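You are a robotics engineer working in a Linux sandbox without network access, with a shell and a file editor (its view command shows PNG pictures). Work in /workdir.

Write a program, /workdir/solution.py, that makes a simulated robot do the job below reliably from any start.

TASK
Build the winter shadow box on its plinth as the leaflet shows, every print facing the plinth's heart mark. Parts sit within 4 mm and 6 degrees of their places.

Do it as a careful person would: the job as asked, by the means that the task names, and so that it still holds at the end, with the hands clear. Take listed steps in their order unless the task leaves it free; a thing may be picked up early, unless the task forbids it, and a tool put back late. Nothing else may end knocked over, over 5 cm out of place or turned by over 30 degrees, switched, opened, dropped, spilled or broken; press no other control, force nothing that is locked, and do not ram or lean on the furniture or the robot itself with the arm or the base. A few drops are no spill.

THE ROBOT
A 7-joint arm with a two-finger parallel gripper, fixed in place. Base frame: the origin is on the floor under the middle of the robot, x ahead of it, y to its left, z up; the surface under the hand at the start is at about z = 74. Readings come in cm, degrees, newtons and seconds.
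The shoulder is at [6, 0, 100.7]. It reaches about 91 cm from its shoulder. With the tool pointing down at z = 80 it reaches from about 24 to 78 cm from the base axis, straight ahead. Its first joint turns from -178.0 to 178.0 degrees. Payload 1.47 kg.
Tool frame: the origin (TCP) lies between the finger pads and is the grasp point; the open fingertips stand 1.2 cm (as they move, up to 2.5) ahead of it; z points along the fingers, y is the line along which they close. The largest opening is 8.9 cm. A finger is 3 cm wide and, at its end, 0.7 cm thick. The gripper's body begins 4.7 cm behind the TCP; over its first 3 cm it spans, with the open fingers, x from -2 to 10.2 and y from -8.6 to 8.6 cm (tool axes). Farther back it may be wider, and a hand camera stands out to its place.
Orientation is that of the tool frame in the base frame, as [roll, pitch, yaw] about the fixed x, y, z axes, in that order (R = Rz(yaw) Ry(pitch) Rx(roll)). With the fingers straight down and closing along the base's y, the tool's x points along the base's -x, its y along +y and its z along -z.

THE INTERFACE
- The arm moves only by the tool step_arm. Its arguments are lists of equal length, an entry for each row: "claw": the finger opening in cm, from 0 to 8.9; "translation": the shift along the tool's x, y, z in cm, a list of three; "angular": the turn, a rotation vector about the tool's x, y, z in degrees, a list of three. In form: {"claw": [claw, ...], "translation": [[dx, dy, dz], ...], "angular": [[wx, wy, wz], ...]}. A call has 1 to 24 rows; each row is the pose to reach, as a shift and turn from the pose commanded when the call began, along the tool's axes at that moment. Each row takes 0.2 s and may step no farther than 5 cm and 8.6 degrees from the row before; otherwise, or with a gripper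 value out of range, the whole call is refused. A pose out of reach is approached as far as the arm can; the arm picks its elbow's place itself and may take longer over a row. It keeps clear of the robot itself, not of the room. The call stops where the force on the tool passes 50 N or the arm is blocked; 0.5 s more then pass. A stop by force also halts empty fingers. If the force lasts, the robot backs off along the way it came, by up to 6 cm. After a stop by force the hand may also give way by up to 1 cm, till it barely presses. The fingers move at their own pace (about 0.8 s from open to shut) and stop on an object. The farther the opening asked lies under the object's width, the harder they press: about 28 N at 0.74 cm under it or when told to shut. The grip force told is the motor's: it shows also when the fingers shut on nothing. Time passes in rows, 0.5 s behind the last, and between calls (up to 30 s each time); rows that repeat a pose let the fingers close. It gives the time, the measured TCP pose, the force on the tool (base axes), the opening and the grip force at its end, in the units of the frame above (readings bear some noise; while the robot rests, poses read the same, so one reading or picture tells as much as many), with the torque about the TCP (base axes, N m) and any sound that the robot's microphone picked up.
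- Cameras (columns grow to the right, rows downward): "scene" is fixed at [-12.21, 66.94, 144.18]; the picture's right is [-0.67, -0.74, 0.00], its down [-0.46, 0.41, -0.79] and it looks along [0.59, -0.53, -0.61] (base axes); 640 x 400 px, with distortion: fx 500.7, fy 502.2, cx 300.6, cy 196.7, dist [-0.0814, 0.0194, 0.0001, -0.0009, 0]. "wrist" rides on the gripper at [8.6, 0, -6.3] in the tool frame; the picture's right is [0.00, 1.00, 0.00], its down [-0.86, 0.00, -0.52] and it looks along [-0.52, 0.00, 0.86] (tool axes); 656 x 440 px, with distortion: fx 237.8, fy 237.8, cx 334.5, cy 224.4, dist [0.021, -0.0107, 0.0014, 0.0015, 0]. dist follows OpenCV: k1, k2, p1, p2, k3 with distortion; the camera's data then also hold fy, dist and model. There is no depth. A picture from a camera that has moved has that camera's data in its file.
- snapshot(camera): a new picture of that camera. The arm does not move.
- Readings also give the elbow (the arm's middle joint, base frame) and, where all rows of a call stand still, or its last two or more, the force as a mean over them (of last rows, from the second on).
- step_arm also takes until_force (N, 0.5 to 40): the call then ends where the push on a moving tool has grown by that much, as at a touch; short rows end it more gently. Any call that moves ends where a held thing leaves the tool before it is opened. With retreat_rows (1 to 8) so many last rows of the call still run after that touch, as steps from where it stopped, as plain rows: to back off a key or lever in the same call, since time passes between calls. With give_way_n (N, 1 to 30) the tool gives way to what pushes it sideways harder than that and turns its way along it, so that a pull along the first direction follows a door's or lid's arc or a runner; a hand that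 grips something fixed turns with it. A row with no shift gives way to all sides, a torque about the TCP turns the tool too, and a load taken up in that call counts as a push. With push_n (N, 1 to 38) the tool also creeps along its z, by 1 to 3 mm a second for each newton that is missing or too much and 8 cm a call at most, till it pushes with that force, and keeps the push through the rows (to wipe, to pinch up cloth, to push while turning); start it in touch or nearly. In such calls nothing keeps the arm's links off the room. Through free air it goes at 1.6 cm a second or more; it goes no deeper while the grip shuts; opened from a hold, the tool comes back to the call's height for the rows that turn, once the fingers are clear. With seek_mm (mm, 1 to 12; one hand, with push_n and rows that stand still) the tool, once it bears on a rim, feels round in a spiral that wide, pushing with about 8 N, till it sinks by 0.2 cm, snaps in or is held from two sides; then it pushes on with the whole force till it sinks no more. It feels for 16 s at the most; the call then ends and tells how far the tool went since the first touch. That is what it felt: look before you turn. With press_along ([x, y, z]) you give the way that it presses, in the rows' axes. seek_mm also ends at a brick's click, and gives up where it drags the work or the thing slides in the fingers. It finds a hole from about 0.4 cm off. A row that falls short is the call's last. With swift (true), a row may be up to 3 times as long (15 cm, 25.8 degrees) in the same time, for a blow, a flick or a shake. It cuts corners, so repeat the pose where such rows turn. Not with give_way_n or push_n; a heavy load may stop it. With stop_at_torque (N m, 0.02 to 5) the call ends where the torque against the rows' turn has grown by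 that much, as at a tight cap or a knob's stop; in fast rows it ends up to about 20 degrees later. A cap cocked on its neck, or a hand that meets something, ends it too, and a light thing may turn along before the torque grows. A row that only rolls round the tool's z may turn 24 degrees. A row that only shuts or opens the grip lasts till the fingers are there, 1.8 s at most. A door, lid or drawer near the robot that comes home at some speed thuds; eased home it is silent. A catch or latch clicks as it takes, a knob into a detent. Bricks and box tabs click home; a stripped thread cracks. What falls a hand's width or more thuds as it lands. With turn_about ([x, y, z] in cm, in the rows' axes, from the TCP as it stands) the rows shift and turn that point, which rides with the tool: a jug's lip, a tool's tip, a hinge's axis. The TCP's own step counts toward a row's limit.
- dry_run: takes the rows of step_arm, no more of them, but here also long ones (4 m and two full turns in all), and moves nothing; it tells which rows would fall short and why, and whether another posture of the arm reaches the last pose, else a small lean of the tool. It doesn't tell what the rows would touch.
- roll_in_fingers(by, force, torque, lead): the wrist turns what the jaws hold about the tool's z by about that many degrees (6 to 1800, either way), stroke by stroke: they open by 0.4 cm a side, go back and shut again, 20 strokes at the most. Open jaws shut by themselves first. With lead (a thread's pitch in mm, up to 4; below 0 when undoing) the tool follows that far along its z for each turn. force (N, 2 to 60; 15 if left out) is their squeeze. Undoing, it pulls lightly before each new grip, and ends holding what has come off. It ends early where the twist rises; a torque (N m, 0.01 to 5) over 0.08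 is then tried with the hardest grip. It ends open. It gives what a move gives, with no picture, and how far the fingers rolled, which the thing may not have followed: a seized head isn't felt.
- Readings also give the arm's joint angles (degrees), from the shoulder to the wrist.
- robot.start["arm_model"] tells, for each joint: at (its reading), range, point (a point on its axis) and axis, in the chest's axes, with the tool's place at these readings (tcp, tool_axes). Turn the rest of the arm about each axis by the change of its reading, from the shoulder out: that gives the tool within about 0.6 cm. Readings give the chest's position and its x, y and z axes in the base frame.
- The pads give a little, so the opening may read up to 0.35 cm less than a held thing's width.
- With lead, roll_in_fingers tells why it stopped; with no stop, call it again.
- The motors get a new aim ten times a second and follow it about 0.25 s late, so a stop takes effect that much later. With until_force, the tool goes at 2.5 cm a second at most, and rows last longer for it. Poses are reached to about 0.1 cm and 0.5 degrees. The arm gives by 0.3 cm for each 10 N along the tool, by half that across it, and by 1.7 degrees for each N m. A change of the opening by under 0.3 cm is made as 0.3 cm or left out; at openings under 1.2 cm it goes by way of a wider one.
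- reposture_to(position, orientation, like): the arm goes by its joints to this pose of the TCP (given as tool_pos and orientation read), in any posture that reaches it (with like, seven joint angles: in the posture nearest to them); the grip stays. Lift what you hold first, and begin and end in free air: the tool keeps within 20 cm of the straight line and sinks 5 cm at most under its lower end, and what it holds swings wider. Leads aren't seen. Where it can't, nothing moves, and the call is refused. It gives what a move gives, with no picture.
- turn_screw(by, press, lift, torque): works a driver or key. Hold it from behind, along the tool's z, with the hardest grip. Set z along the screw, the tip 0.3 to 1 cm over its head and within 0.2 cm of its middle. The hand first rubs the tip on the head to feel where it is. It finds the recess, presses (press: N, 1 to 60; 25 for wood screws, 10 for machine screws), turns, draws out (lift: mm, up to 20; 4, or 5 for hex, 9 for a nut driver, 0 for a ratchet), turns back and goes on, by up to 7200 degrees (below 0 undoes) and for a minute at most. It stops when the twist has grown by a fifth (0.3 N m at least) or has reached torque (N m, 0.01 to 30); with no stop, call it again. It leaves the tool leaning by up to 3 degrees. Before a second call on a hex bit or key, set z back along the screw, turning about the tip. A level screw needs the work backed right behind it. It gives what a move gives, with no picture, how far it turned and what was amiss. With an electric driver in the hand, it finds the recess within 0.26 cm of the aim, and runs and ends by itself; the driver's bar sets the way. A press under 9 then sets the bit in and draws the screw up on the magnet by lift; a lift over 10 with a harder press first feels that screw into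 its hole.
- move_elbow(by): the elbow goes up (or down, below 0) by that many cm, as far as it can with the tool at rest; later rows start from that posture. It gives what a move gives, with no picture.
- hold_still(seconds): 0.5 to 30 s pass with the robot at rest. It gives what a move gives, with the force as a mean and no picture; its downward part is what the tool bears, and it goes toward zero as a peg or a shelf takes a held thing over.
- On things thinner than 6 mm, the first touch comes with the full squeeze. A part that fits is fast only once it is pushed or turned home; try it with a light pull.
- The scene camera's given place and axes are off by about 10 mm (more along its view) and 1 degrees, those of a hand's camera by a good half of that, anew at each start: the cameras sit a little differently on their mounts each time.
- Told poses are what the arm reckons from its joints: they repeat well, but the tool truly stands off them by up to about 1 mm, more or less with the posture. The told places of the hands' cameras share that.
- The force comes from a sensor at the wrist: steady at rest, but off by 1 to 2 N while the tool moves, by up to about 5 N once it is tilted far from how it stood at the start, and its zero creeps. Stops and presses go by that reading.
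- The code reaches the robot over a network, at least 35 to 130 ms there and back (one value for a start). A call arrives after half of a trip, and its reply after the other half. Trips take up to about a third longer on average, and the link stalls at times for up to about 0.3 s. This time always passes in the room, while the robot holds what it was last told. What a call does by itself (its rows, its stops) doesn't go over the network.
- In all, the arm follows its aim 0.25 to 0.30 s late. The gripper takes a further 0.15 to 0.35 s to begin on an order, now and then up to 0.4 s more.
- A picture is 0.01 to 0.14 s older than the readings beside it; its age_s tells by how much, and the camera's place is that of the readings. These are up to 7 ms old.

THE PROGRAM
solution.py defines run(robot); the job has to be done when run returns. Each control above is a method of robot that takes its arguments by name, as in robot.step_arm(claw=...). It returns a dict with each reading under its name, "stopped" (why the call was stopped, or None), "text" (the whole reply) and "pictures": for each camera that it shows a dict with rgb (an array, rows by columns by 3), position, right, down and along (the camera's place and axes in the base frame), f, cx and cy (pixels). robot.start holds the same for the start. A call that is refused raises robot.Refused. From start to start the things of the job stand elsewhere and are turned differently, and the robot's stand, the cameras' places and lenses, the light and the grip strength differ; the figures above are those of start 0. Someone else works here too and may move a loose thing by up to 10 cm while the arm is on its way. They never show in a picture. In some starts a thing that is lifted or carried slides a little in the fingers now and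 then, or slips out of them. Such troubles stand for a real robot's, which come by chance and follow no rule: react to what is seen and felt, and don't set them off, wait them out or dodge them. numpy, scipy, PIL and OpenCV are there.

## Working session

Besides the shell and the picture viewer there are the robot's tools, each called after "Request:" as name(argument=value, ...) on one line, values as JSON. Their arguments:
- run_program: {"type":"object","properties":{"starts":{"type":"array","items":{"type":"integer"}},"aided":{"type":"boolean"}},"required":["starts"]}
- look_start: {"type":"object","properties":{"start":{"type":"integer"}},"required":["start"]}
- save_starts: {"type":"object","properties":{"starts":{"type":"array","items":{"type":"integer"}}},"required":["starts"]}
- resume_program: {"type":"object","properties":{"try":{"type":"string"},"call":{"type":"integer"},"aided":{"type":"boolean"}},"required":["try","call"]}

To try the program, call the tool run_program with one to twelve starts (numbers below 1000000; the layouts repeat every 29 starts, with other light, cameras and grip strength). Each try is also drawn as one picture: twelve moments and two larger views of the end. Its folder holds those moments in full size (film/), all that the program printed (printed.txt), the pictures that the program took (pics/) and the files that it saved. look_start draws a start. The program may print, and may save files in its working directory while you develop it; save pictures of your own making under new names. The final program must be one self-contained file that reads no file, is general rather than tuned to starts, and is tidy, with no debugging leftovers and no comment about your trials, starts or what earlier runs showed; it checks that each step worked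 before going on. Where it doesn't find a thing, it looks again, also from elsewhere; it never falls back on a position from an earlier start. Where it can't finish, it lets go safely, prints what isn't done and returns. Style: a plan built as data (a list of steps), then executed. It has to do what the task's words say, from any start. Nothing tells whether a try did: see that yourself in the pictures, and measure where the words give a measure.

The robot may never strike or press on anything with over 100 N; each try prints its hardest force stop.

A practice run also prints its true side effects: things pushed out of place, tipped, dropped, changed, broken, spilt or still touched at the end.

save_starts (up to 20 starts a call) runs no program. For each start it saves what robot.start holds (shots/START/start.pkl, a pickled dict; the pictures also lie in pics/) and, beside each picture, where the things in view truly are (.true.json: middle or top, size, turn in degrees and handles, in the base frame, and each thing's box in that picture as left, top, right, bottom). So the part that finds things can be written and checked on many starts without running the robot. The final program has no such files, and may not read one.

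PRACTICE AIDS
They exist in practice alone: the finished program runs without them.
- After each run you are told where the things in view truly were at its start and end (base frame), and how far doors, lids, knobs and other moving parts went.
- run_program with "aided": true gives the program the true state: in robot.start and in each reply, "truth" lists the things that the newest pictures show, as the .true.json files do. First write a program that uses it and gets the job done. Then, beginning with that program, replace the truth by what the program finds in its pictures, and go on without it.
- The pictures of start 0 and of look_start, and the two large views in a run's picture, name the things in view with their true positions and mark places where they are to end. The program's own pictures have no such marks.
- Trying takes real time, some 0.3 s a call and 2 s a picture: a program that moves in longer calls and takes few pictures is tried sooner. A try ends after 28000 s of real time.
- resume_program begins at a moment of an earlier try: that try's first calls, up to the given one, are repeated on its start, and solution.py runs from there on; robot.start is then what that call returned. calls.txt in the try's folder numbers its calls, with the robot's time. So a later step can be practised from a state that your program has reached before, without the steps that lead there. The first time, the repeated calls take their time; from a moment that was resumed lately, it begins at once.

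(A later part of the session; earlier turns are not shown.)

```bash
cd /workdir && ls && ls dev && cat dev/build.sh && wc -l dev/*.py
```

```text
dev
dev_before_A
mont.py
pics
runs
shots
solution.py
start0
tab.py
v
b1.py
b2.py
b3.py
ba.py
base.py
build.sh
data.py
e1.py
e2.py
e3.py
e4.py
e5.py
f1.py
f2.py
g1.py
g2.py
g3.py
g4.py
g5.py
g6.py
g7.py
h.py
mid.py
moved.py
off.py
outl.py
p1_geo.py
p2_arm.py
p3_vis.py
p4_kit.py
p5_job.py
show.py
st.py
sum.py
t1.py
t2.py
t3.py
t4.py
t5.py
t6.py
t7.py
t_cal.py
t_col.py
t_lid.py
t_out.py
t_tint.py
t_v.py
x_drop.py
x_drop2.py
x_loose.py
x_slip.py
cd /workdir; cat dev/p1_geo.py dev/p2_arm.py dev/p3_vis.py dev/p4_kit.py dev/p5_job.py > solution.py
if [ "$1" = dev ]; then cat dev/h.py $2 >> solution.py; fi
python3 -c "exec(open('solution.py').read())" && wc -l solution.py
   115 dev/b1.py
   134 dev/b2.py
    74 dev/b3.py
    84 dev/ba.py
    42 dev/base.py
     9 dev/data.py
    17 dev/e1.py
    25 dev/e2.py
    36 dev/e3.py
    21 dev/e4.py
    30 dev/e5.py
    38 dev/f1.py
    10 dev/f2.py
    13 dev/g1.py
     8 dev/g2.py
    25 dev/g3.py
    12 dev/g4.py
    19 dev/g5.py
    25 dev/g6.py
     7 dev/g7.py
    94 dev/h.py
    21 dev/mid.py
    10 dev/moved.py
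    12 dev/off.py
    17 dev/outl.py
   106 dev/p1_geo.py
   156 dev/p2_arm.py
   231 dev/p3_vis.py
   157 dev/p4_kit.py
   608 dev/p5_job.py
    16 dev/show.py
    17 dev/st.py
    21 dev/sum.py
    13 dev/t1.py
    17 dev/t2.py
    13 dev/t3.py
    23 dev/t4.py
    15 dev/t5.py
     8 dev/t6.py
    16 dev/t7.py
    46 dev/t_cal.py
    11 dev/t_col.py
    17 dev/t_lid.py
    24 dev/t_out.py
    13 dev/t_tint.py
     9 dev/t_v.py
    29 dev/x_drop.py
    30 dev/x_drop2.py
    14 dev/x_loose.py
    22 dev/x_slip.py
  2530 total
```

```bash
cd /workdir && cat dev/p1_geo.py dev/p2_arm.py
```

```text
import math
from collections import namedtuple
from contextlib import suppress
from dataclasses import dataclass, replace
from itertools import product

import cv2
import numpy as np
from numpy.lib.stride_tricks import sliding_window_view
from scipy.ndimage import gaussian_filter1d, map_coordinates, maximum_filter
from scipy.optimize import least_squares, minimize
from scipy.spatial.transform import Rotation


# ---------------------------------------------------------------- geometry

def pose(rotation=None, place=(0, 0, 0)):
    result = np.eye(4)
    if rotation is not None:
        result[:3, :3] = rotation
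    result[:3, 3] = place
    return result


def shift(x=0.0, y=0.0, z=0.0):
    return pose(None, (x, y, z))


def turn(axis, degrees):
    return pose(Rotation.from_euler(axis, degrees, degrees=True).as_matrix())


def twist(six):
    """Pose from a shift (cm) and a rotation vector (degrees)."""
    return pose(Rotation.from_rotvec(six[3:6], degrees=True).as_matrix(), six[:3])


def untwist(frame):
    return np.r_[frame[:3, 3], Rotation.from_matrix(frame[:3, :3]).as_rotvec(degrees=True)]


def inverse(frame):
    return pose(frame[:3, :3].T, -frame[:3, :3].T @ frame[:3, 3])


def apply(frame, points):
    return np.asarray(points, float) @ frame[:3, :3].T + frame[:3, 3]


def unit(vectors):
    vectors = np.asarray(vectors, float)
    return vectors / (np.linalg.norm(vectors, axis=-1, keepdims=True) + 1e-12)


def heading(frame):
    """Direction of a frame's x axis on the floor, in degrees."""
    return math.degrees(math.atan2(frame[1, 0], frame[0, 0]))


def grid(xs, ys, z=0.0):
    return lattice(xs, ys, [z])[:, :, 0]


def tilt(frame):
    """Angle between a frame's z axis and the vertical, up or down, in degrees."""
    return math.degrees(math.acos(min(1.0, abs(frame[2, 2]))))


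def alike(first, second, distance, degrees):
    difference = untwist(inverse(first) @ second)
    return np.linalg.norm(difference[:3]) < distance and np.linalg.norm(difference[3:]) < degrees


def circle(radius, z, count=16):
    angles = np.arange(count) * 2 * np.pi / count
    return np.c_[radius * np.cos(angles), radius * np.sin(angles), np.full(count, z)]


def corners_of(low, high):
    return np.array([(x, y, z) for x in (low[0], high[0]) for y in (low[1], high[1]) for z in (low[2], high[2])], float)


def lattice(*axes):
    return np.stack(np.meshgrid(*axes, indexing='ij'), -1)


def box_points(low, high, spacing=0.9):
    return lattice(*(np.linspace(a, b, math.ceil((b - a) / spacing) + 1) for a, b in zip(low, high))).reshape(-1, 3)


def rim_of(corners, count):
    """Points spread evenly round a plane polygon, the outward direction at each, and its length."""
    corners = np.vstack([corners, corners[:1]])
    run = np.r_[0, np.linalg.norm(np.diff(corners, axis=0), axis=1).cumsum()]
    rim = np.stack([np.interp(np.arange(count) * run[-1] / count, run, column) for column in corners.T], -1)
    outward = unit(np.roll(rim, -1, 0) - np.roll(rim, 1, 0))[:, ::-1] * [1, -1]
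    return rim, outward * np.sign((outward * (rim - rim.mean(0))).sum()), run[-1]


def gaps(points, boxes):
    """Distance of each point from the nearest box; a box is a frame and two opposite corners in it."""
    nearest = np.full(len(points), np.inf)
    for frame, low, high in boxes:
        local = apply(inverse(frame), points)
        nearest = np.minimum(nearest, np.linalg.norm(local - np.clip(local, low, high), axis=1))
    return nearest


# ---------------------------------------------------------------- the arm

SHOULDER = np.array([6.0, 0.0, 100.7])
FULL_STRETCH = 62.3


class Trouble(Exception):
    """A step did not work."""


def facing(yaw):
    """Tool pose with the fingers straight down; at yaw 0 they close along y and the camera is behind."""
    return turn('z', yaw) @ pose(np.diag([-1.0, 1.0, -1.0]))


def tip_lead(opening):
    """How far the fingertips stand ahead of the TCP."""
    return 2.5 - 1.3 * ((opening - 1.5) / 7.4) ** 2


def hand_points(opening):
    """Points on the outside of the hand, in the tool frame, and the margin that each should keep."""
    lead = tip_lead(opening)
    fingers = [(x, side * (opening / 2 + min(0.7 + 0.6 * back, 4.15)), lead - back)
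               for x in (-1.5, 0, 1.5) for side in (-1, 1) for back in np.arange(0, 10)]
    camera = [(x, y, z) for x in np.linspace(-2, 10.2, 9) for y in (-2, 0, 2) for z in (-4.7, -8)]
    body = [circle(5.5, -back) * (0.65 if back < 17 else 1, 1, 1) for back in range(8, 30, 2)]
    points = np.vstack([fingers, camera, *body])
    return points, np.minimum(0.4 + 0.15 * (lead - points[:, 2]), 1.5)


def stretch(tool):
    """Distance from the shoulder to the wrist at a tool pose."""
    way = apply(tool, (0, 0, -24.7)) - SHOULDER
    along = way @ tool[:3, 2]
    return math.hypot(along, np.linalg.norm(way - along * tool[:3, 2]) - 7.6)


def raised(frame, height):
    return shift(z=height) @ frame


def at_height(frame, z):
    return raised(frame, z - frame[2, 3])


def wrist_yaw(frame):
    """Yaw of a tool pose, unwrapped to the range that the last joint covers at that place."""
    middle = math.degrees(math.atan2(frame[1, 3], frame[0, 3])) - 180
    turned = frame[:3, :3] @ facing(0)[:3, :3]
    yaw = math.degrees(math.atan2(turned[1, 0] - turned[0, 1], turned[0, 0] + turned[1, 1]))
    return middle + (yaw - middle + 180) % 360 - 180


def between(start, end, step, angle=8.0):
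    """Poses from one pose to another; the yaw goes the way that the wrist can turn."""
    yaws = wrist_yaw(start), wrist_yaw(end)
    leans = [untwist(turn('z', -yaw) @ frame @ facing(0))[3:] for yaw, frame in zip(yaws, (start, end))]
    way = end[:3, 3] - start[:3, 3]
    swing = abs(yaws[1] - yaws[0]) + np.linalg.norm(leans[1] - leans[0])
    count = max(1, math.ceil(np.linalg.norm(way) / step), math.ceil(swing / angle))
    return [shift(*(start[:3, 3] + t * way)) @ turn('z', yaws[0] + t * (yaws[1] - yaws[0]))
            @ twist(np.r_[0, 0, 0, leans[0] + t * (leans[1] - leans[0])]) @ facing(0)
            for t in np.arange(1, count + 1) / count]


class Arm:
    """Moves the tool to poses in the base frame and takes pictures with the hand camera."""

    def __init__(self, robot):
        self.robot, self.mount, self.board = robot, np.eye(4), None
        self.note(robot.start)
        self.aim, self.claw = self.tool, min(8.9, self.width)

    def note(self, reply):
        axes = Rotation.from_euler('xyz', reply['orientation'], degrees=True).as_matrix()
        self.reply, self.tool = reply, pose(axes, reply['tool_pos'])
        self.width, self.force = reply['gripper_width'], np.array(reply['contact_force'])

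    def rows(self, poses):
        steps = [untwist(inverse(self.aim) @ frame) for frame in poses]
        return dict(claw=[self.claw] * len(steps), translation=[step[:3].tolist() for step in steps],
                    angular=[step[3:].tolist() for step in steps])

    def follow(self, poses, **options):
        """Runs through the poses; returns why the arm stopped, or None."""
        for first in range(0, len(poses), 24):
            batch = poses[first:first + 24]
            self.note(self.robot.step_arm(**self.rows(batch), **options))
            lag = untwist(inverse(batch[-1]) @ self.tool)
            short = np.linalg.norm(lag[:3]) > 0.6 or np.linalg.norm(lag[3:]) > 2.5
            if self.reply['stopped'] or short or 'push_n' in options:
                self.aim = self.tool
                if self.reply['stopped'] or 'push_n' not in options:
                    return self.reply['stopped'] or 'out of reach'
            else:
                self.aim = batch[-1] @ twist(0.35 * lag)
        return None

    def move(self, *targets, step=4.0, claw=None):
        """Goes through free air."""
        self.claw = self.claw if claw is None else claw
        poses = [self.aim]
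        for target in targets:
            poses += between(poses[-1], target, step)
        stopped = self.follow(poses[1:] + poses[-1:])
        if stopped:
            raise Trouble(f'the arm stopped: {stopped}')

    def feel(self, target, force, step=0.3):
        """Goes slowly towards a pose; true if something is touched on the way."""
        return bool(self.follow(between(self.aim, target, step, 2.0) + [target], until_force=force))

    def travel(self, target, level, claw=None):
        """Goes up to the level, across, and down to the target."""
        start = at_height(self.aim, max(level, self.aim[2, 3]))
        self.move(start, at_height(target, max(level, target[2, 3])), target, claw=claw)

    def reaches(self, target, level):
        """Whether `travel` would get there, and with some play left in the wrist."""
        bearing = math.degrees(math.atan2(target[1, 3], target[0, 3]))
        if stretch(target) > FULL_STRETCH or abs(wrist_yaw(target) - bearing + 180) > 171:
            return False
        way = between(self.aim, at_height(target, level), 15, 30) + [target]
        return 'would fall short' not in self.robot.dry_run(**self.rows(way))

    def touch(self, target, force=3.0, step=0.15):
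        """Goes towards a pose until it meets something twice at the same place; true if it does."""
        met = None
        for _ in range(6):
            if not self.feel(target, force, step):
                return False
            if met is not None and np.linalg.norm(self.tool[:3, 3] - met) < 0.12:
                break
            met = self.tool[:3, 3]
        return True

    def straighten(self, target):
        """Goes to a pose in free air by the joints, to arrive with the elbow straight above the arm."""
        bearing = math.degrees(math.atan2(target[1, 3], target[0, 3] - SHOULDER[0]))
        self.note(self.robot.reposture_to(
            position=target[:3, 3].tolist(), like=[bearing, 0, 0, 110, 0, 70, bearing - 180 - wrist_yaw(target)],
            orientation=Rotation.from_matrix(target[:3, :3]).as_euler('xyz', degrees=True).tolist()))
        self.aim = self.tool if self.reply['stopped'] else target

    def grip(self, claw):
        self.claw = claw
        aim = self.aim
        self.follow([aim] * 2)
        self.aim = self.aim if self.reply['stopped'] else aim
        return self.width

    def look(self):
        return Picture(self.robot.snapshot(camera='wrist')['pictures']['wrist'], self.mount, self.board)
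```

```bash
cd /workdir && cat dev/p3_vis.py dev/p4_kit.py
```

```text
# ---------------------------------------------------------------- pictures and model fitting

class Picture:
    """One picture. `mount` corrects the camera pose that came with it; `board` is the kit board's colour."""

    def __init__(self, data, mount, board=None):
        axes = np.array([data['right'], data['down'], data['along']]).T
        self.told = pose(Rotation.from_matrix(axes).as_matrix(), data['position'])
        self.mount, self.board, self.maps = mount, board, {}
        self.focal = np.array([data['f'], data.get('fy', data['f'])])
        self.middle = np.array([data['cx'], data['cy']])
        self.dist = np.array(data.get('dist', np.zeros(5)), float)
        self.rgb = np.asarray(data['rgb'], np.float32)
        self.size = np.array(self.rgb.shape[1::-1])

    @property
    def camera(self):
        return self.told @ self.mount

    def project(self, points, camera=None):
        seen = apply(inverse(self.camera if camera is None else camera), points)
        depth = np.maximum(seen[..., 2], 1e-3)
        x, y = np.clip(seen[..., 0] / depth, -1.9, 1.9), np.clip(seen[..., 1] / depth, -1.4, 1.4)
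        k1, k2, p1, p2, k3 = self.dist
        r = x * x + y * y
        radial = 1 + r * (k1 + r * (k2 + r * k3))
        bent = np.stack([x * radial + 2 * p1 * x * y + p2 * (r + 2 * x * x),
                         y * radial + p1 * (r + 2 * y * y) + 2 * p2 * x * y], -1)
        return bent * self.focal + self.middle

    def holds(self, pixels, border=2):
        return ((pixels > border) & (pixels < self.size - 1 - border)).all(-1)

    def sample(self, pixels, image=None):
        image = self.rgb if image is None else image
        where = [pixels[..., 1], pixels[..., 0]]
        if image.ndim == 2:
            return map_coordinates(image, where, order=1, mode='nearest')
        return np.stack([map_coordinates(image[..., c], where, order=1, mode='nearest')
                         for c in range(image.shape[2])], -1)

    def likeness(self, colour):
        """How like the colour each pixel is, from 0 to 1, in any shade and also where it is overexposed."""
        if colour not in self.maps:
            smooth = cv2.GaussianBlur(self.rgb, (0, 0), 0.8) + 4
            shade = (self.board + 4) * np.exp([colour.red, 0, colour.blue])
            gains = smooth / shade
            gain = np.where(smooth[..., 1:2] < 252, gains[..., 1:2], gains.max(-1, keepdims=True))
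            miss = np.log(smooth / np.minimum(gain * shade, 259))
            hue = (miss[..., 0] - miss[..., 1]) ** 2 + 0.5 * (miss[..., 2] - miss[..., 1]) ** 2
            light = np.log(gain[..., 0])
            beyond = np.maximum(0, np.maximum(colour.darkest - light, light - colour.lightest))
            self.maps[colour] = np.exp(-0.5 * (hue / colour.spread ** 2 + (beyond / 0.15) ** 2))
        return self.maps[colour]


# A colour is given against the board's, in logarithms: its red and blue over its green, and its green's range.
Colour = namedtuple('Colour', 'red blue spread darkest lightest')
# A patch of a model, in one colour: the hull of its points or, if it is flat, the polygon through them
# on that side of the plane x = 0 on which the camera is.
Patch = namedtuple('Patch', 'points colour flat weight', defaults=(False, 1.0))


def best_of(found):
    """Of pairs of a pose and a score, that with the highest score."""
    return max(found, key=lambda item: item[1])


def contrast(picture, frame, patch):
    """How much more of its colour lies just within a patch's outline than just beyond; at most 1."""
    eye = apply(inverse(frame), picture.camera[:3, 3])
    if patch.flat:
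        corners = picture.project(apply(frame, patch.points * (np.sign(eye[0]), 1, 1)))
    else:
        corners = picture.project(apply(frame, patch.points))
        corners = corners[cv2.convexHull(corners.astype(np.float32), returnPoints=False)[:, 0]]
    rim, outward, length = rim_of(corners, 64)
    scale = picture.focal[0] / np.linalg.norm(patch.points.mean(0) - eye)
    depths = np.array([0.07, 0.15, 0.3, 0.55]) * min(scale, length / 7)
    pixels = rim + np.multiply.outer([-depths, depths], outward)
    within, beyond = picture.sample(pixels, picture.likeness(patch.colour))
    return ((within - beyond) * picture.holds(rim)).mean()


def agreement(pictures, frame, shape):
    """The mean contrast of a shape's patches; of a flat shape, a picture counts less if it is taken edge on."""
    shares = [min(0.45, 0.01 + abs(unit(picture.camera[:3, 3] - frame[:3, 3]) @ frame[:3, 0])) if shape[0].flat else 1
              for picture in pictures]
    totals = [sum(patch.weight * contrast(picture, frame, patch) for patch in shape) for picture in pictures]
    return np.average(totals, weights=shares) / sum(abs(patch.weight) for patch in shape)


def match(pictures, frame, shape, doubt):
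    """The pose near `frame` at which a shape's outlines agree best with the pictures, and how well."""
    free = np.diag(np.array(doubt, float))[np.flatnonzero(doubt)]
    best = np.zeros(len(free))
    for size in (0.6, 0.15):
        best = minimize(lambda x: 0.004 * x @ x - agreement(pictures, frame @ twist(x @ free), shape), best,
                        method='Nelder-Mead', options=dict(
                            initial_simplex=np.vstack([best, best + size * np.eye(len(free))]),
                            xatol=0.02, fatol=0.002)).x
    frame = frame @ twist(best @ free)
    return frame, agreement(pictures, frame, shape)


def colouring(pictures, points, colour, darkest=0.0):
    """How like a colour some points look, as a mean over the pictures that show them brightly enough."""
    total, count = np.zeros((2, *points.shape[:-1]), np.float32)
    for picture in pictures:
        pixels = picture.project(points)
        seen = picture.holds(pixels) & (picture.sample(pixels, picture.rgb.max(-1)) > darkest * picture.board.max())
        total += seen * picture.sample(pixels, picture.likeness(colour))
        count += seen
    return total / np.maximum(count, 1.5)


def blobs(pictures, frame, colour, inner, outer, xs, ys, cell=0.3):
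    """Places on a level where a disc of a colour is ringed by other colours, and how clearly."""
    ground = apply(frame, grid(np.arange(*xs, cell), np.arange(*ys, cell)))
    offsets = np.arange(-round(1.25 * outer / cell), round(1.25 * outer / cell) + 1) * cell
    radius = np.hypot(*np.meshgrid(offsets, offsets))
    disc, ring = radius < inner, (radius > outer) & (radius < 1.25 * outer)
    score = cv2.filter2D(colouring(pictures, ground, colour, 0.3), -1, disc / disc.sum() - ring / ring.sum())
    peaks = (score > 0.2) & (score == maximum_filter(score, round(2 * inner / cell)))
    return zip(ground[peaks], score[peaks])


def sweep(pictures, frame, extent, shape, attitudes, cell=0.4):
    """Tries a flat shape in some attitudes all through a box; gives the poses that fit, the best first."""
    inner, outer = [], []
    for patch in shape:
        rim, outward, _ = rim_of(patch.points[:, 1:], 32)
        inner += [(0, *point) for point in rim - cell * patch.weight * outward]
        outer += [(0, *point) for point in rim + cell * patch.weight * outward]
    border, size = math.ceil(np.linalg.norm(outer, axis=1).max() / cell), (np.array(extent) / cell).astype(int)
    cells = lattice(*(np.arange(-border, count + border) for count in size))
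    volume = sliding_window_view(colouring(pictures, apply(frame, cell * cells), shape[0].colour), size)
    best, which = np.full(size, -np.inf), np.zeros(size, int)
    for index, attitude in enumerate(attitudes):
        within, beyond = (np.rint(apply(attitude, ring) / cell).astype(int) + border for ring in (inner, outer))
        score = volume[tuple(within.T)].sum(0) - volume[tuple(beyond.T)].sum(0)
        which[score > best], best = index, np.maximum(score, best)
    peaks = sorted(map(tuple, np.argwhere(best == maximum_filter(best, 3))), key=lambda peak: -best[peak])
    return [frame @ shift(*(cell * np.array(peak))) @ attitudes[which[peak]] for peak in peaks[:40]]


# Kinds of mark: a dark groove, a step down or a step up in the direction `outward`, any change of colour.
GROOVE, FALL, RISE, CHANGE = range(4)
WARM, BLUE = (0.6, 0.4, 0.0), (0.0, 0.2, 0.8)


def marks(start, end, outward, kind, channel, spacing=0.7):
    """Marks along a line of a model. Columns: point, tangent, outward, colour channel, kind."""
    start, end = np.array(start, float), np.array(end, float)
    count = max(1, round(np.linalg.norm(end - start) / spacing))
    points = start + np.outer((np.arange(count) + 0.5) / count, end - start)
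    rest = np.r_[unit(end - start), unit(outward), channel, kind]
    return np.hstack([points, np.tile(rest, (count, 1))])


def slot_marks(frame, length):
    """Marks of an empty slot that runs along the frame's y axis."""
    x, y = frame[:3, 0], frame[:3, 1]
    middle, half = frame[:3, 3], length / 2
    rows = [marks(middle - y * (half - 0.25), middle + y * (half - 0.25), x, GROOVE, WARM, 0.6)]
    for side in (-1, 1):
        tip = middle + y * side * half
        rows += [marks(tip - x * 0.05, tip + x * 0.05, y * side, RISE, WARM)] * 2
    return np.vstack(rows)


def measure(picture, frame, model, reach):
    """Finds marks within `reach` pixels of where they should be: their rows, pixels and normals."""
    points = apply(frame, model[:, :3])
    pixels = picture.project(points)
    along = unit(picture.project(points + 0.05 * model[:, 3:6] @ frame[:3, :3].T) - pixels)
    outward = picture.project(points + 0.05 * model[:, 6:9] @ frame[:3, :3].T) - pixels
    normal = along[:, ::-1] * [1, -1]
    normal *= np.where((normal * outward).sum(1) < 0, -1, 1)[:, None]
    scale = picture.focal[0] / np.linalg.norm(points - picture.camera[:3, 3], axis=1).mean()
    offsets = np.arange(-reach - 9, reach + 9.01, 0.5)
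    lines = pixels[:, None] + offsets[:, None] * normal[:, None]
    colours = np.mean([picture.sample(lines + side * along[:, None]) for side in (-1, 0, 1)], 0)
    grey = (colours * model[:, None, 9:12]).sum(-1)
    level = np.percentile(grey, 80, axis=1)[:, None] + 8
    width = max(2.4, 0.36 * scale)
    slope = gaussian_filter1d(grey, 2, axis=1, order=1) * 5 / level
    groove = gaussian_filter1d(grey, width, axis=1, order=2) * width ** 2 * 2 / level
    change = np.linalg.norm(gaussian_filter1d(colours, 2, axis=1, order=1), axis=-1) * 5 / level
    kind = model[:, 12].astype(int)
    response = np.choose(kind[:, None], [groove, -slope, slope, change])
    best = np.where(abs(offsets) <= reach, response, -9).argmax(1)
    rows = np.arange(len(model))
    before, peak, after = (response[rows, best + k] for k in (-1, 0, 1))
    found = (peak >= before) & (peak >= after) & (peak > np.array([0.15, 0.035, 0.06, 0.05])[kind])
    found &= picture.holds(pixels, 6) & (level[:, 0] > 0.35 * np.median(picture.rgb @ np.array(WARM, np.float32)))
    offset = offsets[best] + 0.25 * (before - after) / np.minimum(before - 2 * peak + after, -1e-9)
    return model[found], (pixels + offset[:, None] * normal)[found], normal[found]


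def fit(pictures, frame, model, doubt, reaches=(4, 2.5, 1.5), mount_doubt=None):
    """Adjusts the pose of a model so that its marks fall on what the pictures show.

    `doubt` says how far each of the six coordinates may be off. With `mount_doubt` the camera's mount
    is adjusted too. Returns the pose and the share of marks that agree with it.
    """
    doubts = np.r_[doubt, [] if mount_doubt is None else mount_doubt]
    start, mount, change = frame, pictures[0].mount, np.zeros(len(doubts))

    def misses(change):
        frame = start @ twist(change)
        rows = []
        for picture, (seen, pixels, normals) in zip(pictures, findings):
            camera = picture.camera if mount_doubt is None else picture.told @ mount @ twist(change[6:])
            rows.append(((picture.project(apply(frame, seen[:, :3]), camera) - pixels) * normals).sum(1))
        return np.concatenate(rows)

    def cost(change):
        miss = misses(change) / (0.2 * reach)
        return np.r_[np.sign(miss) * np.sqrt(np.log1p(miss ** 2)), change / doubts]

    for reach in reaches:
        findings = [measure(picture, frame, model, reach) for picture in pictures]
        change = least_squares(cost, change, x_scale=doubts, max_nfev=25).x
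        frame = start @ twist(change)
        if mount_doubt is not None:
            for picture in pictures:
                picture.mount = mount @ twist(change[6:])
    return frame, (abs(misses(change)) < 0.8).sum() / (len(pictures) * len(model))



# ---------------------------------------------------------------- the kit
# The kit's frame lies in the middle of the plinth's top, with x pointing away from the heart mark.
# A panel's frame lies in the middle of its foot, with z up and its print facing along -x.

PLINTH_HEIGHT = 77.0
BOARD_TOP, TABLE_TOP, RACK_TOP = -2.0, -3.0, -0.4
TAB, THICKNESS = 1.3, 0.3
WHITE = Colour(0.1, -0.015, 0.04, -0.6, 1.0)
SNOW = Colour(0.14, 0.0, 0.06, -0.9, 1.0)
YELLOW = Colour(0.24, -0.44, 0.075, -0.3, 0.25)
OCHRE = Colour(0.45, -0.92, 0.22, -1.6, 0.0)
WOOD = Colour(0.33, -0.27, 0.1, -0.9, 0.1)
BROWN = Colour(0.33, -0.3, 0.06, -1.6, -0.3)
GREEN = Colour(-0.25, -0.3, 0.18, -1.7, -0.4)
TEAL = Colour(-0.55, -0.02, 0.2, -2.0, -0.5)
NAVY = Colour(0.0, 0.5, 0.2, -2.6, -0.9)
RED = Colour(0.95, 0.22, 0.25, -2.6, -0.8)


def mirrored(half):
    return tuple(half) + tuple((-y, z) for y, z in reversed(half))


@dataclass(frozen=True, eq=False)
class Panel:
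    """A flat part that stands in a slot by its tab."""
    name: str
    colour: Colour
    outline: tuple              # (y, z), beginning at a corner of the tab
    station: tuple              # where the rack holds it
    slot: tuple                 # x, y and turn of its slot, in the plinth or in the lid's handle
    grip: tuple                 # y and z of the fingertips on it
    route: tuple = ()           # way points of its foot, as x, y, z and turn
    opening: float = 1.6        # of the fingers on their way down
    shallower: float = 0.0      # how much higher it has to be gripped in the rack
    beside: float = 0.7         # where, across the slot, its tab is set down first
    tipped: float = 0.0         # how far it is tipped back as it goes in
    window: tuple = ()
    on_lid: bool = False

    def shape(self, hidden=0.0):
        """Its face about its middle, without the lowest part that a slot hides."""
        return [Patch(np.array([(THICKNESS / 2, y, max(z, hidden)) for y, z in corners]) - self.middle[:3, 3],
                      self.colour, True, weight)
                for corners, weight in ((self.outline, 1.0), (self.window, -1.0)) if corners]

    def hold(self, lean=0.0, side=0):
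        """The tool's pose on it, leaning in its plane; with `side` 180 the camera is on the other side."""
        return shift(0, *self.grip) @ turn('x', lean) @ shift(z=tip_lead(THICKNESS)) @ facing(-90 - side)

    @property
    def middle(self):
        return shift(*np.mean(self.bounds, axis=0))

    @property
    def bounds(self):
        ys, zs = zip(*self.outline)
        return (-THICKNESS / 2, min(ys), 0), (THICKNESS / 2, max(ys), max(zs))

    @property
    def slot_frame(self):
        return shift(*self.slot[:2]) @ turn('z', self.slot[2])

    @property
    def slot_length(self):
        return 2 * self.outline[0][0] + 0.15


SNOWMAN = Panel(
    'snowman', SNOW,
    mirrored([(0.8, 0), (0.8, TAB), (1.05, TAB), (1.1, 2.6), (0.6, 3.6), (0.7, 4.3), (0.45, 4.7), (0.45, 5.4)]),
    (-3, 15.5), (-3.4, -3.4, 0), (0, 1.8))
FIR_TREE = Panel(
    'fir tree', GREEN,
    mirrored([(0.6, 0), (0.6, TAB), (0.8, TAB), (0.8, 1.8), (1.5, 1.8), (0.6, 4.0), (0.05, 5.7)]),
    (-3, 23.5), (-3.4, 3.4, 0), (0, 1.8))
VILLAGE = Panel(
    'village', OCHRE,
    ((4, 0), (4, TAB), (6, TAB), (5.5, 3.2), (4.3, 4.2), (3, 3.4), (1.5, 4.9), (0, 3.6), (-0.1, 4.8), (-0.8, 6.7),
     (-1.5, 4.8), (-1.5, 2.1), (-2.3, 2.1), (-2.3, 3.1), (-3.8, 4.2), (-5.3, 3.1), (-6, TAB), (-4, TAB), (-4, 0)),
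    (2.5, 19.5), (-1.4, 0, 0), (-0.3, 1.9))
HILLS = Panel(
    'snowy hills', SNOW,
    ((4.5, 0), (4.5, TAB), (6, TAB), (6, 5.8), (4.5, 6.7), (3, 7.1), (1.2, 6.2), (-0.5, 4.4), (-2, 5.4),
     (-4.2, 5.8), (-6, 5.1), (-6, TAB), (-4.5, TAB), (-4.5, 0)),
    (7, 19.5), (0.6, 0, 0), (3, 4.05), opening=1.2, shallower=1.0)
SKY = Panel(
    'night sky', NAVY, mirrored([(5, 0), (5, TAB), (6.5, TAB), (6.5, 10.3)]),
    (15.5, 19.5), (5.6, 0, 0), (0, 6.1),
    ((14.7, 6.8, 0.7, 0), (14.7, 5.5, -1.2, 0), (9.2, 0, -1.2, 0), (9.2, 0, 1.5, 0)), beside=0.8)
WALL_OUTLINE = mirrored([(3.5, 0), (3.5, TAB), (5.75, TAB), (5.75, 10.3)])
LEFT_WALL = Panel(
    'left wall', BROWN, WALL_OUTLINE,
    (10.5, -19.5), (0, 6.75, -90), (0, 6.6),
    ((10.5, -10.5, 0.7, 0), (12, -8, -1.2, 0), (13, 2, -1.2, 0), (13, 8.8, -1.2, -90), (13, 8.8, 1.4, -90),
     (2, 8.8, 1.4, -90)), opening=2.0, beside=-0.8)
RIGHT_WALL = Panel(
    'right wall', BROWN, WALL_OUTLINE,
    (15.5, -19.5), (0, -6.75, -90), (0, 6.6),
    ((14, -10.5, 0.7, 0), (13, -8, -1.2, 0), (13, -8.8, -1.2, -90), (13, -8.8, 1.4, -90), (2, -8.8, 1.4, -90)),
    opening=2.0, beside=0.8)
FRAME = Panel(
    'window frame', RED, mirrored([(5.5, 0), (5.5, TAB), (6.5, TAB), (6.5, 10.3)]),
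    (11.3, 19.5), (-5.6, 0, 0), (0, 6.8), ((-6.8, 19.5, 0.7, 0), (-6.8, 12, 1.5, 0), (-6.8, 2, 1.5, 0)),
    opening=2.4, beside=-0.8, tipped=-5.0, window=mirrored([(5.5, 2.6), (5.5, 7.3), (4, 8.3)]))
# The toppers go to the rack's edge, and climb from there to over the lid.
TOPPER_ROUTE, CLIMB = ((0.58, 13.5, 0.7, 0),), ((0.58, 10.5, 12), (0.58, 6.5, 11.6))
HEART = Panel(
    'heart topper', RED,
    mirrored([(0.6, 0), (0.6, TAB), (0.75, 2.2), (1.7, 3.1), (2, 3.9), (1.75, 4.6), (1.1, 4.9), (0.05, 4.4)]),
    (-8.5, 23.5), (0, 2.4, 0), (0, 1.8), TOPPER_ROUTE, beside=0.58, on_lid=True)
ROUND = Panel(
    'round topper', TEAL,
    mirrored([(0.6, 0), (0.6, TAB), (0.85, 1.7), (1.55, 2.3), (1.8, 3.2), (1.55, 4.1), (0.9, 4.75), (0.05, 5)]),
    (-8.5, 15.5), (0, -2.4, 0), (0, 1.8), TOPPER_ROUTE, beside=0.58, on_lid=True)
PANELS = (SNOWMAN, FIR_TREE, VILLAGE, HILLS, SKY, LEFT_WALL, RIGHT_WALL, FRAME, HEART, ROUND)
PLINTH_SLOTS = [(panel.slot_frame, panel.slot_length) for panel in PANELS if not panel.on_lid]


@dataclass(frozen=True, eq=False)
class Loose:
    """A white part that may lie anywhere about the board."""
    name: str
    shape: tuple
    bounds: tuple
    blob: tuple                 # radius that is white, radius beyond which it isn't
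    levels: tuple               # the heights at which it may lie
    attitudes: tuple            # the ways that it may lie
    doubt: tuple
    seat: np.ndarray            # where it belongs


# The tea light's frame lies in the middle of its body, the lid's in the middle of its plate's top.
LIGHT_RADIUS, LIGHT_FOOT, WELL_DEPTH = 1.85, 1.4, 1.35
LIGHT_TOP = Patch(circle(LIGHT_RADIUS, 1.35), WHITE)
FLAME = Patch(np.vstack([circle(0.2, 1.6), circle(0.36, 2.1), circle(0.08, 3.1)]), YELLOW, weight=0.7)
TEA_LIGHT = Loose(
    'tea light', (Patch(np.vstack([circle(LIGHT_RADIUS, -LIGHT_FOOT), LIGHT_TOP.points]), WHITE), FLAME),
    ((-1.85, -1.85, -LIGHT_FOOT), (1.85, 1.85, 3.1)), (1.5, 2.7), (-0.65, 1.4),
    (shift(), *(turn('z', way) @ turn('y', lean) for lean in (30, 60, 90) for way in range(0, 360, 20))),
    (0.7, 0.7, 0.7, 20, 20, 0), shift(3.2, 0, LIGHT_FOOT - WELL_DEPTH))
HANDLE_TOP, HANDLE_WIDTH, SKIRT = 1.5, 1.8, 0.9
LID = Loose(
    'lid', (Patch(corners_of((-6.3, -7.45, -1.3), (6.3, 7.45, 0)), WHITE),
            Patch(corners_of((-0.9, -4.5, 0), (0.9, 4.5, HANDLE_TOP)), WOOD, weight=0.7)),
    ((-6.3, -7.45, -1.3), (6.3, 7.45, HANDLE_TOP)), (6.0, 9.5), (-0.65, 10.0),
    tuple(turn('z', way) for way in range(-90, 90, 10)), (1.5, 1.5, 0.5, 5, 5, 8), shift(z=9.4))
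HANDLE_MARKS = np.vstack(
    [slot_marks(topper.slot_frame, topper.slot_length) for topper in (HEART, ROUND)]
    + [marks((side * 0.9, -4.4, 0), (side * 0.9, 4.4, 0), (side, 0, 0), RISE, BLUE) for side in (-1, 1)]
    + [marks((-0.8, -4.5, 0), (0.8, -4.5, 0), (0, -1, 0), RISE, BLUE, 0.3)])

# The table, the board, the plinth in its nest and the two racks, as opposite corners.
FIXTURES = (((-60, -70, -9), (60, 70, TABLE_TOP)), ((-12, -28, -9), (18, 28, BOARD_TOP)), ((-8, -9.2, -9), (8, 9.2, 0)),
            ((-11, 12.5, -9), (18, 26.5, RACK_TOP)), ((8.5, -24, -9), (17.5, -15, RACK_TOP)))
```

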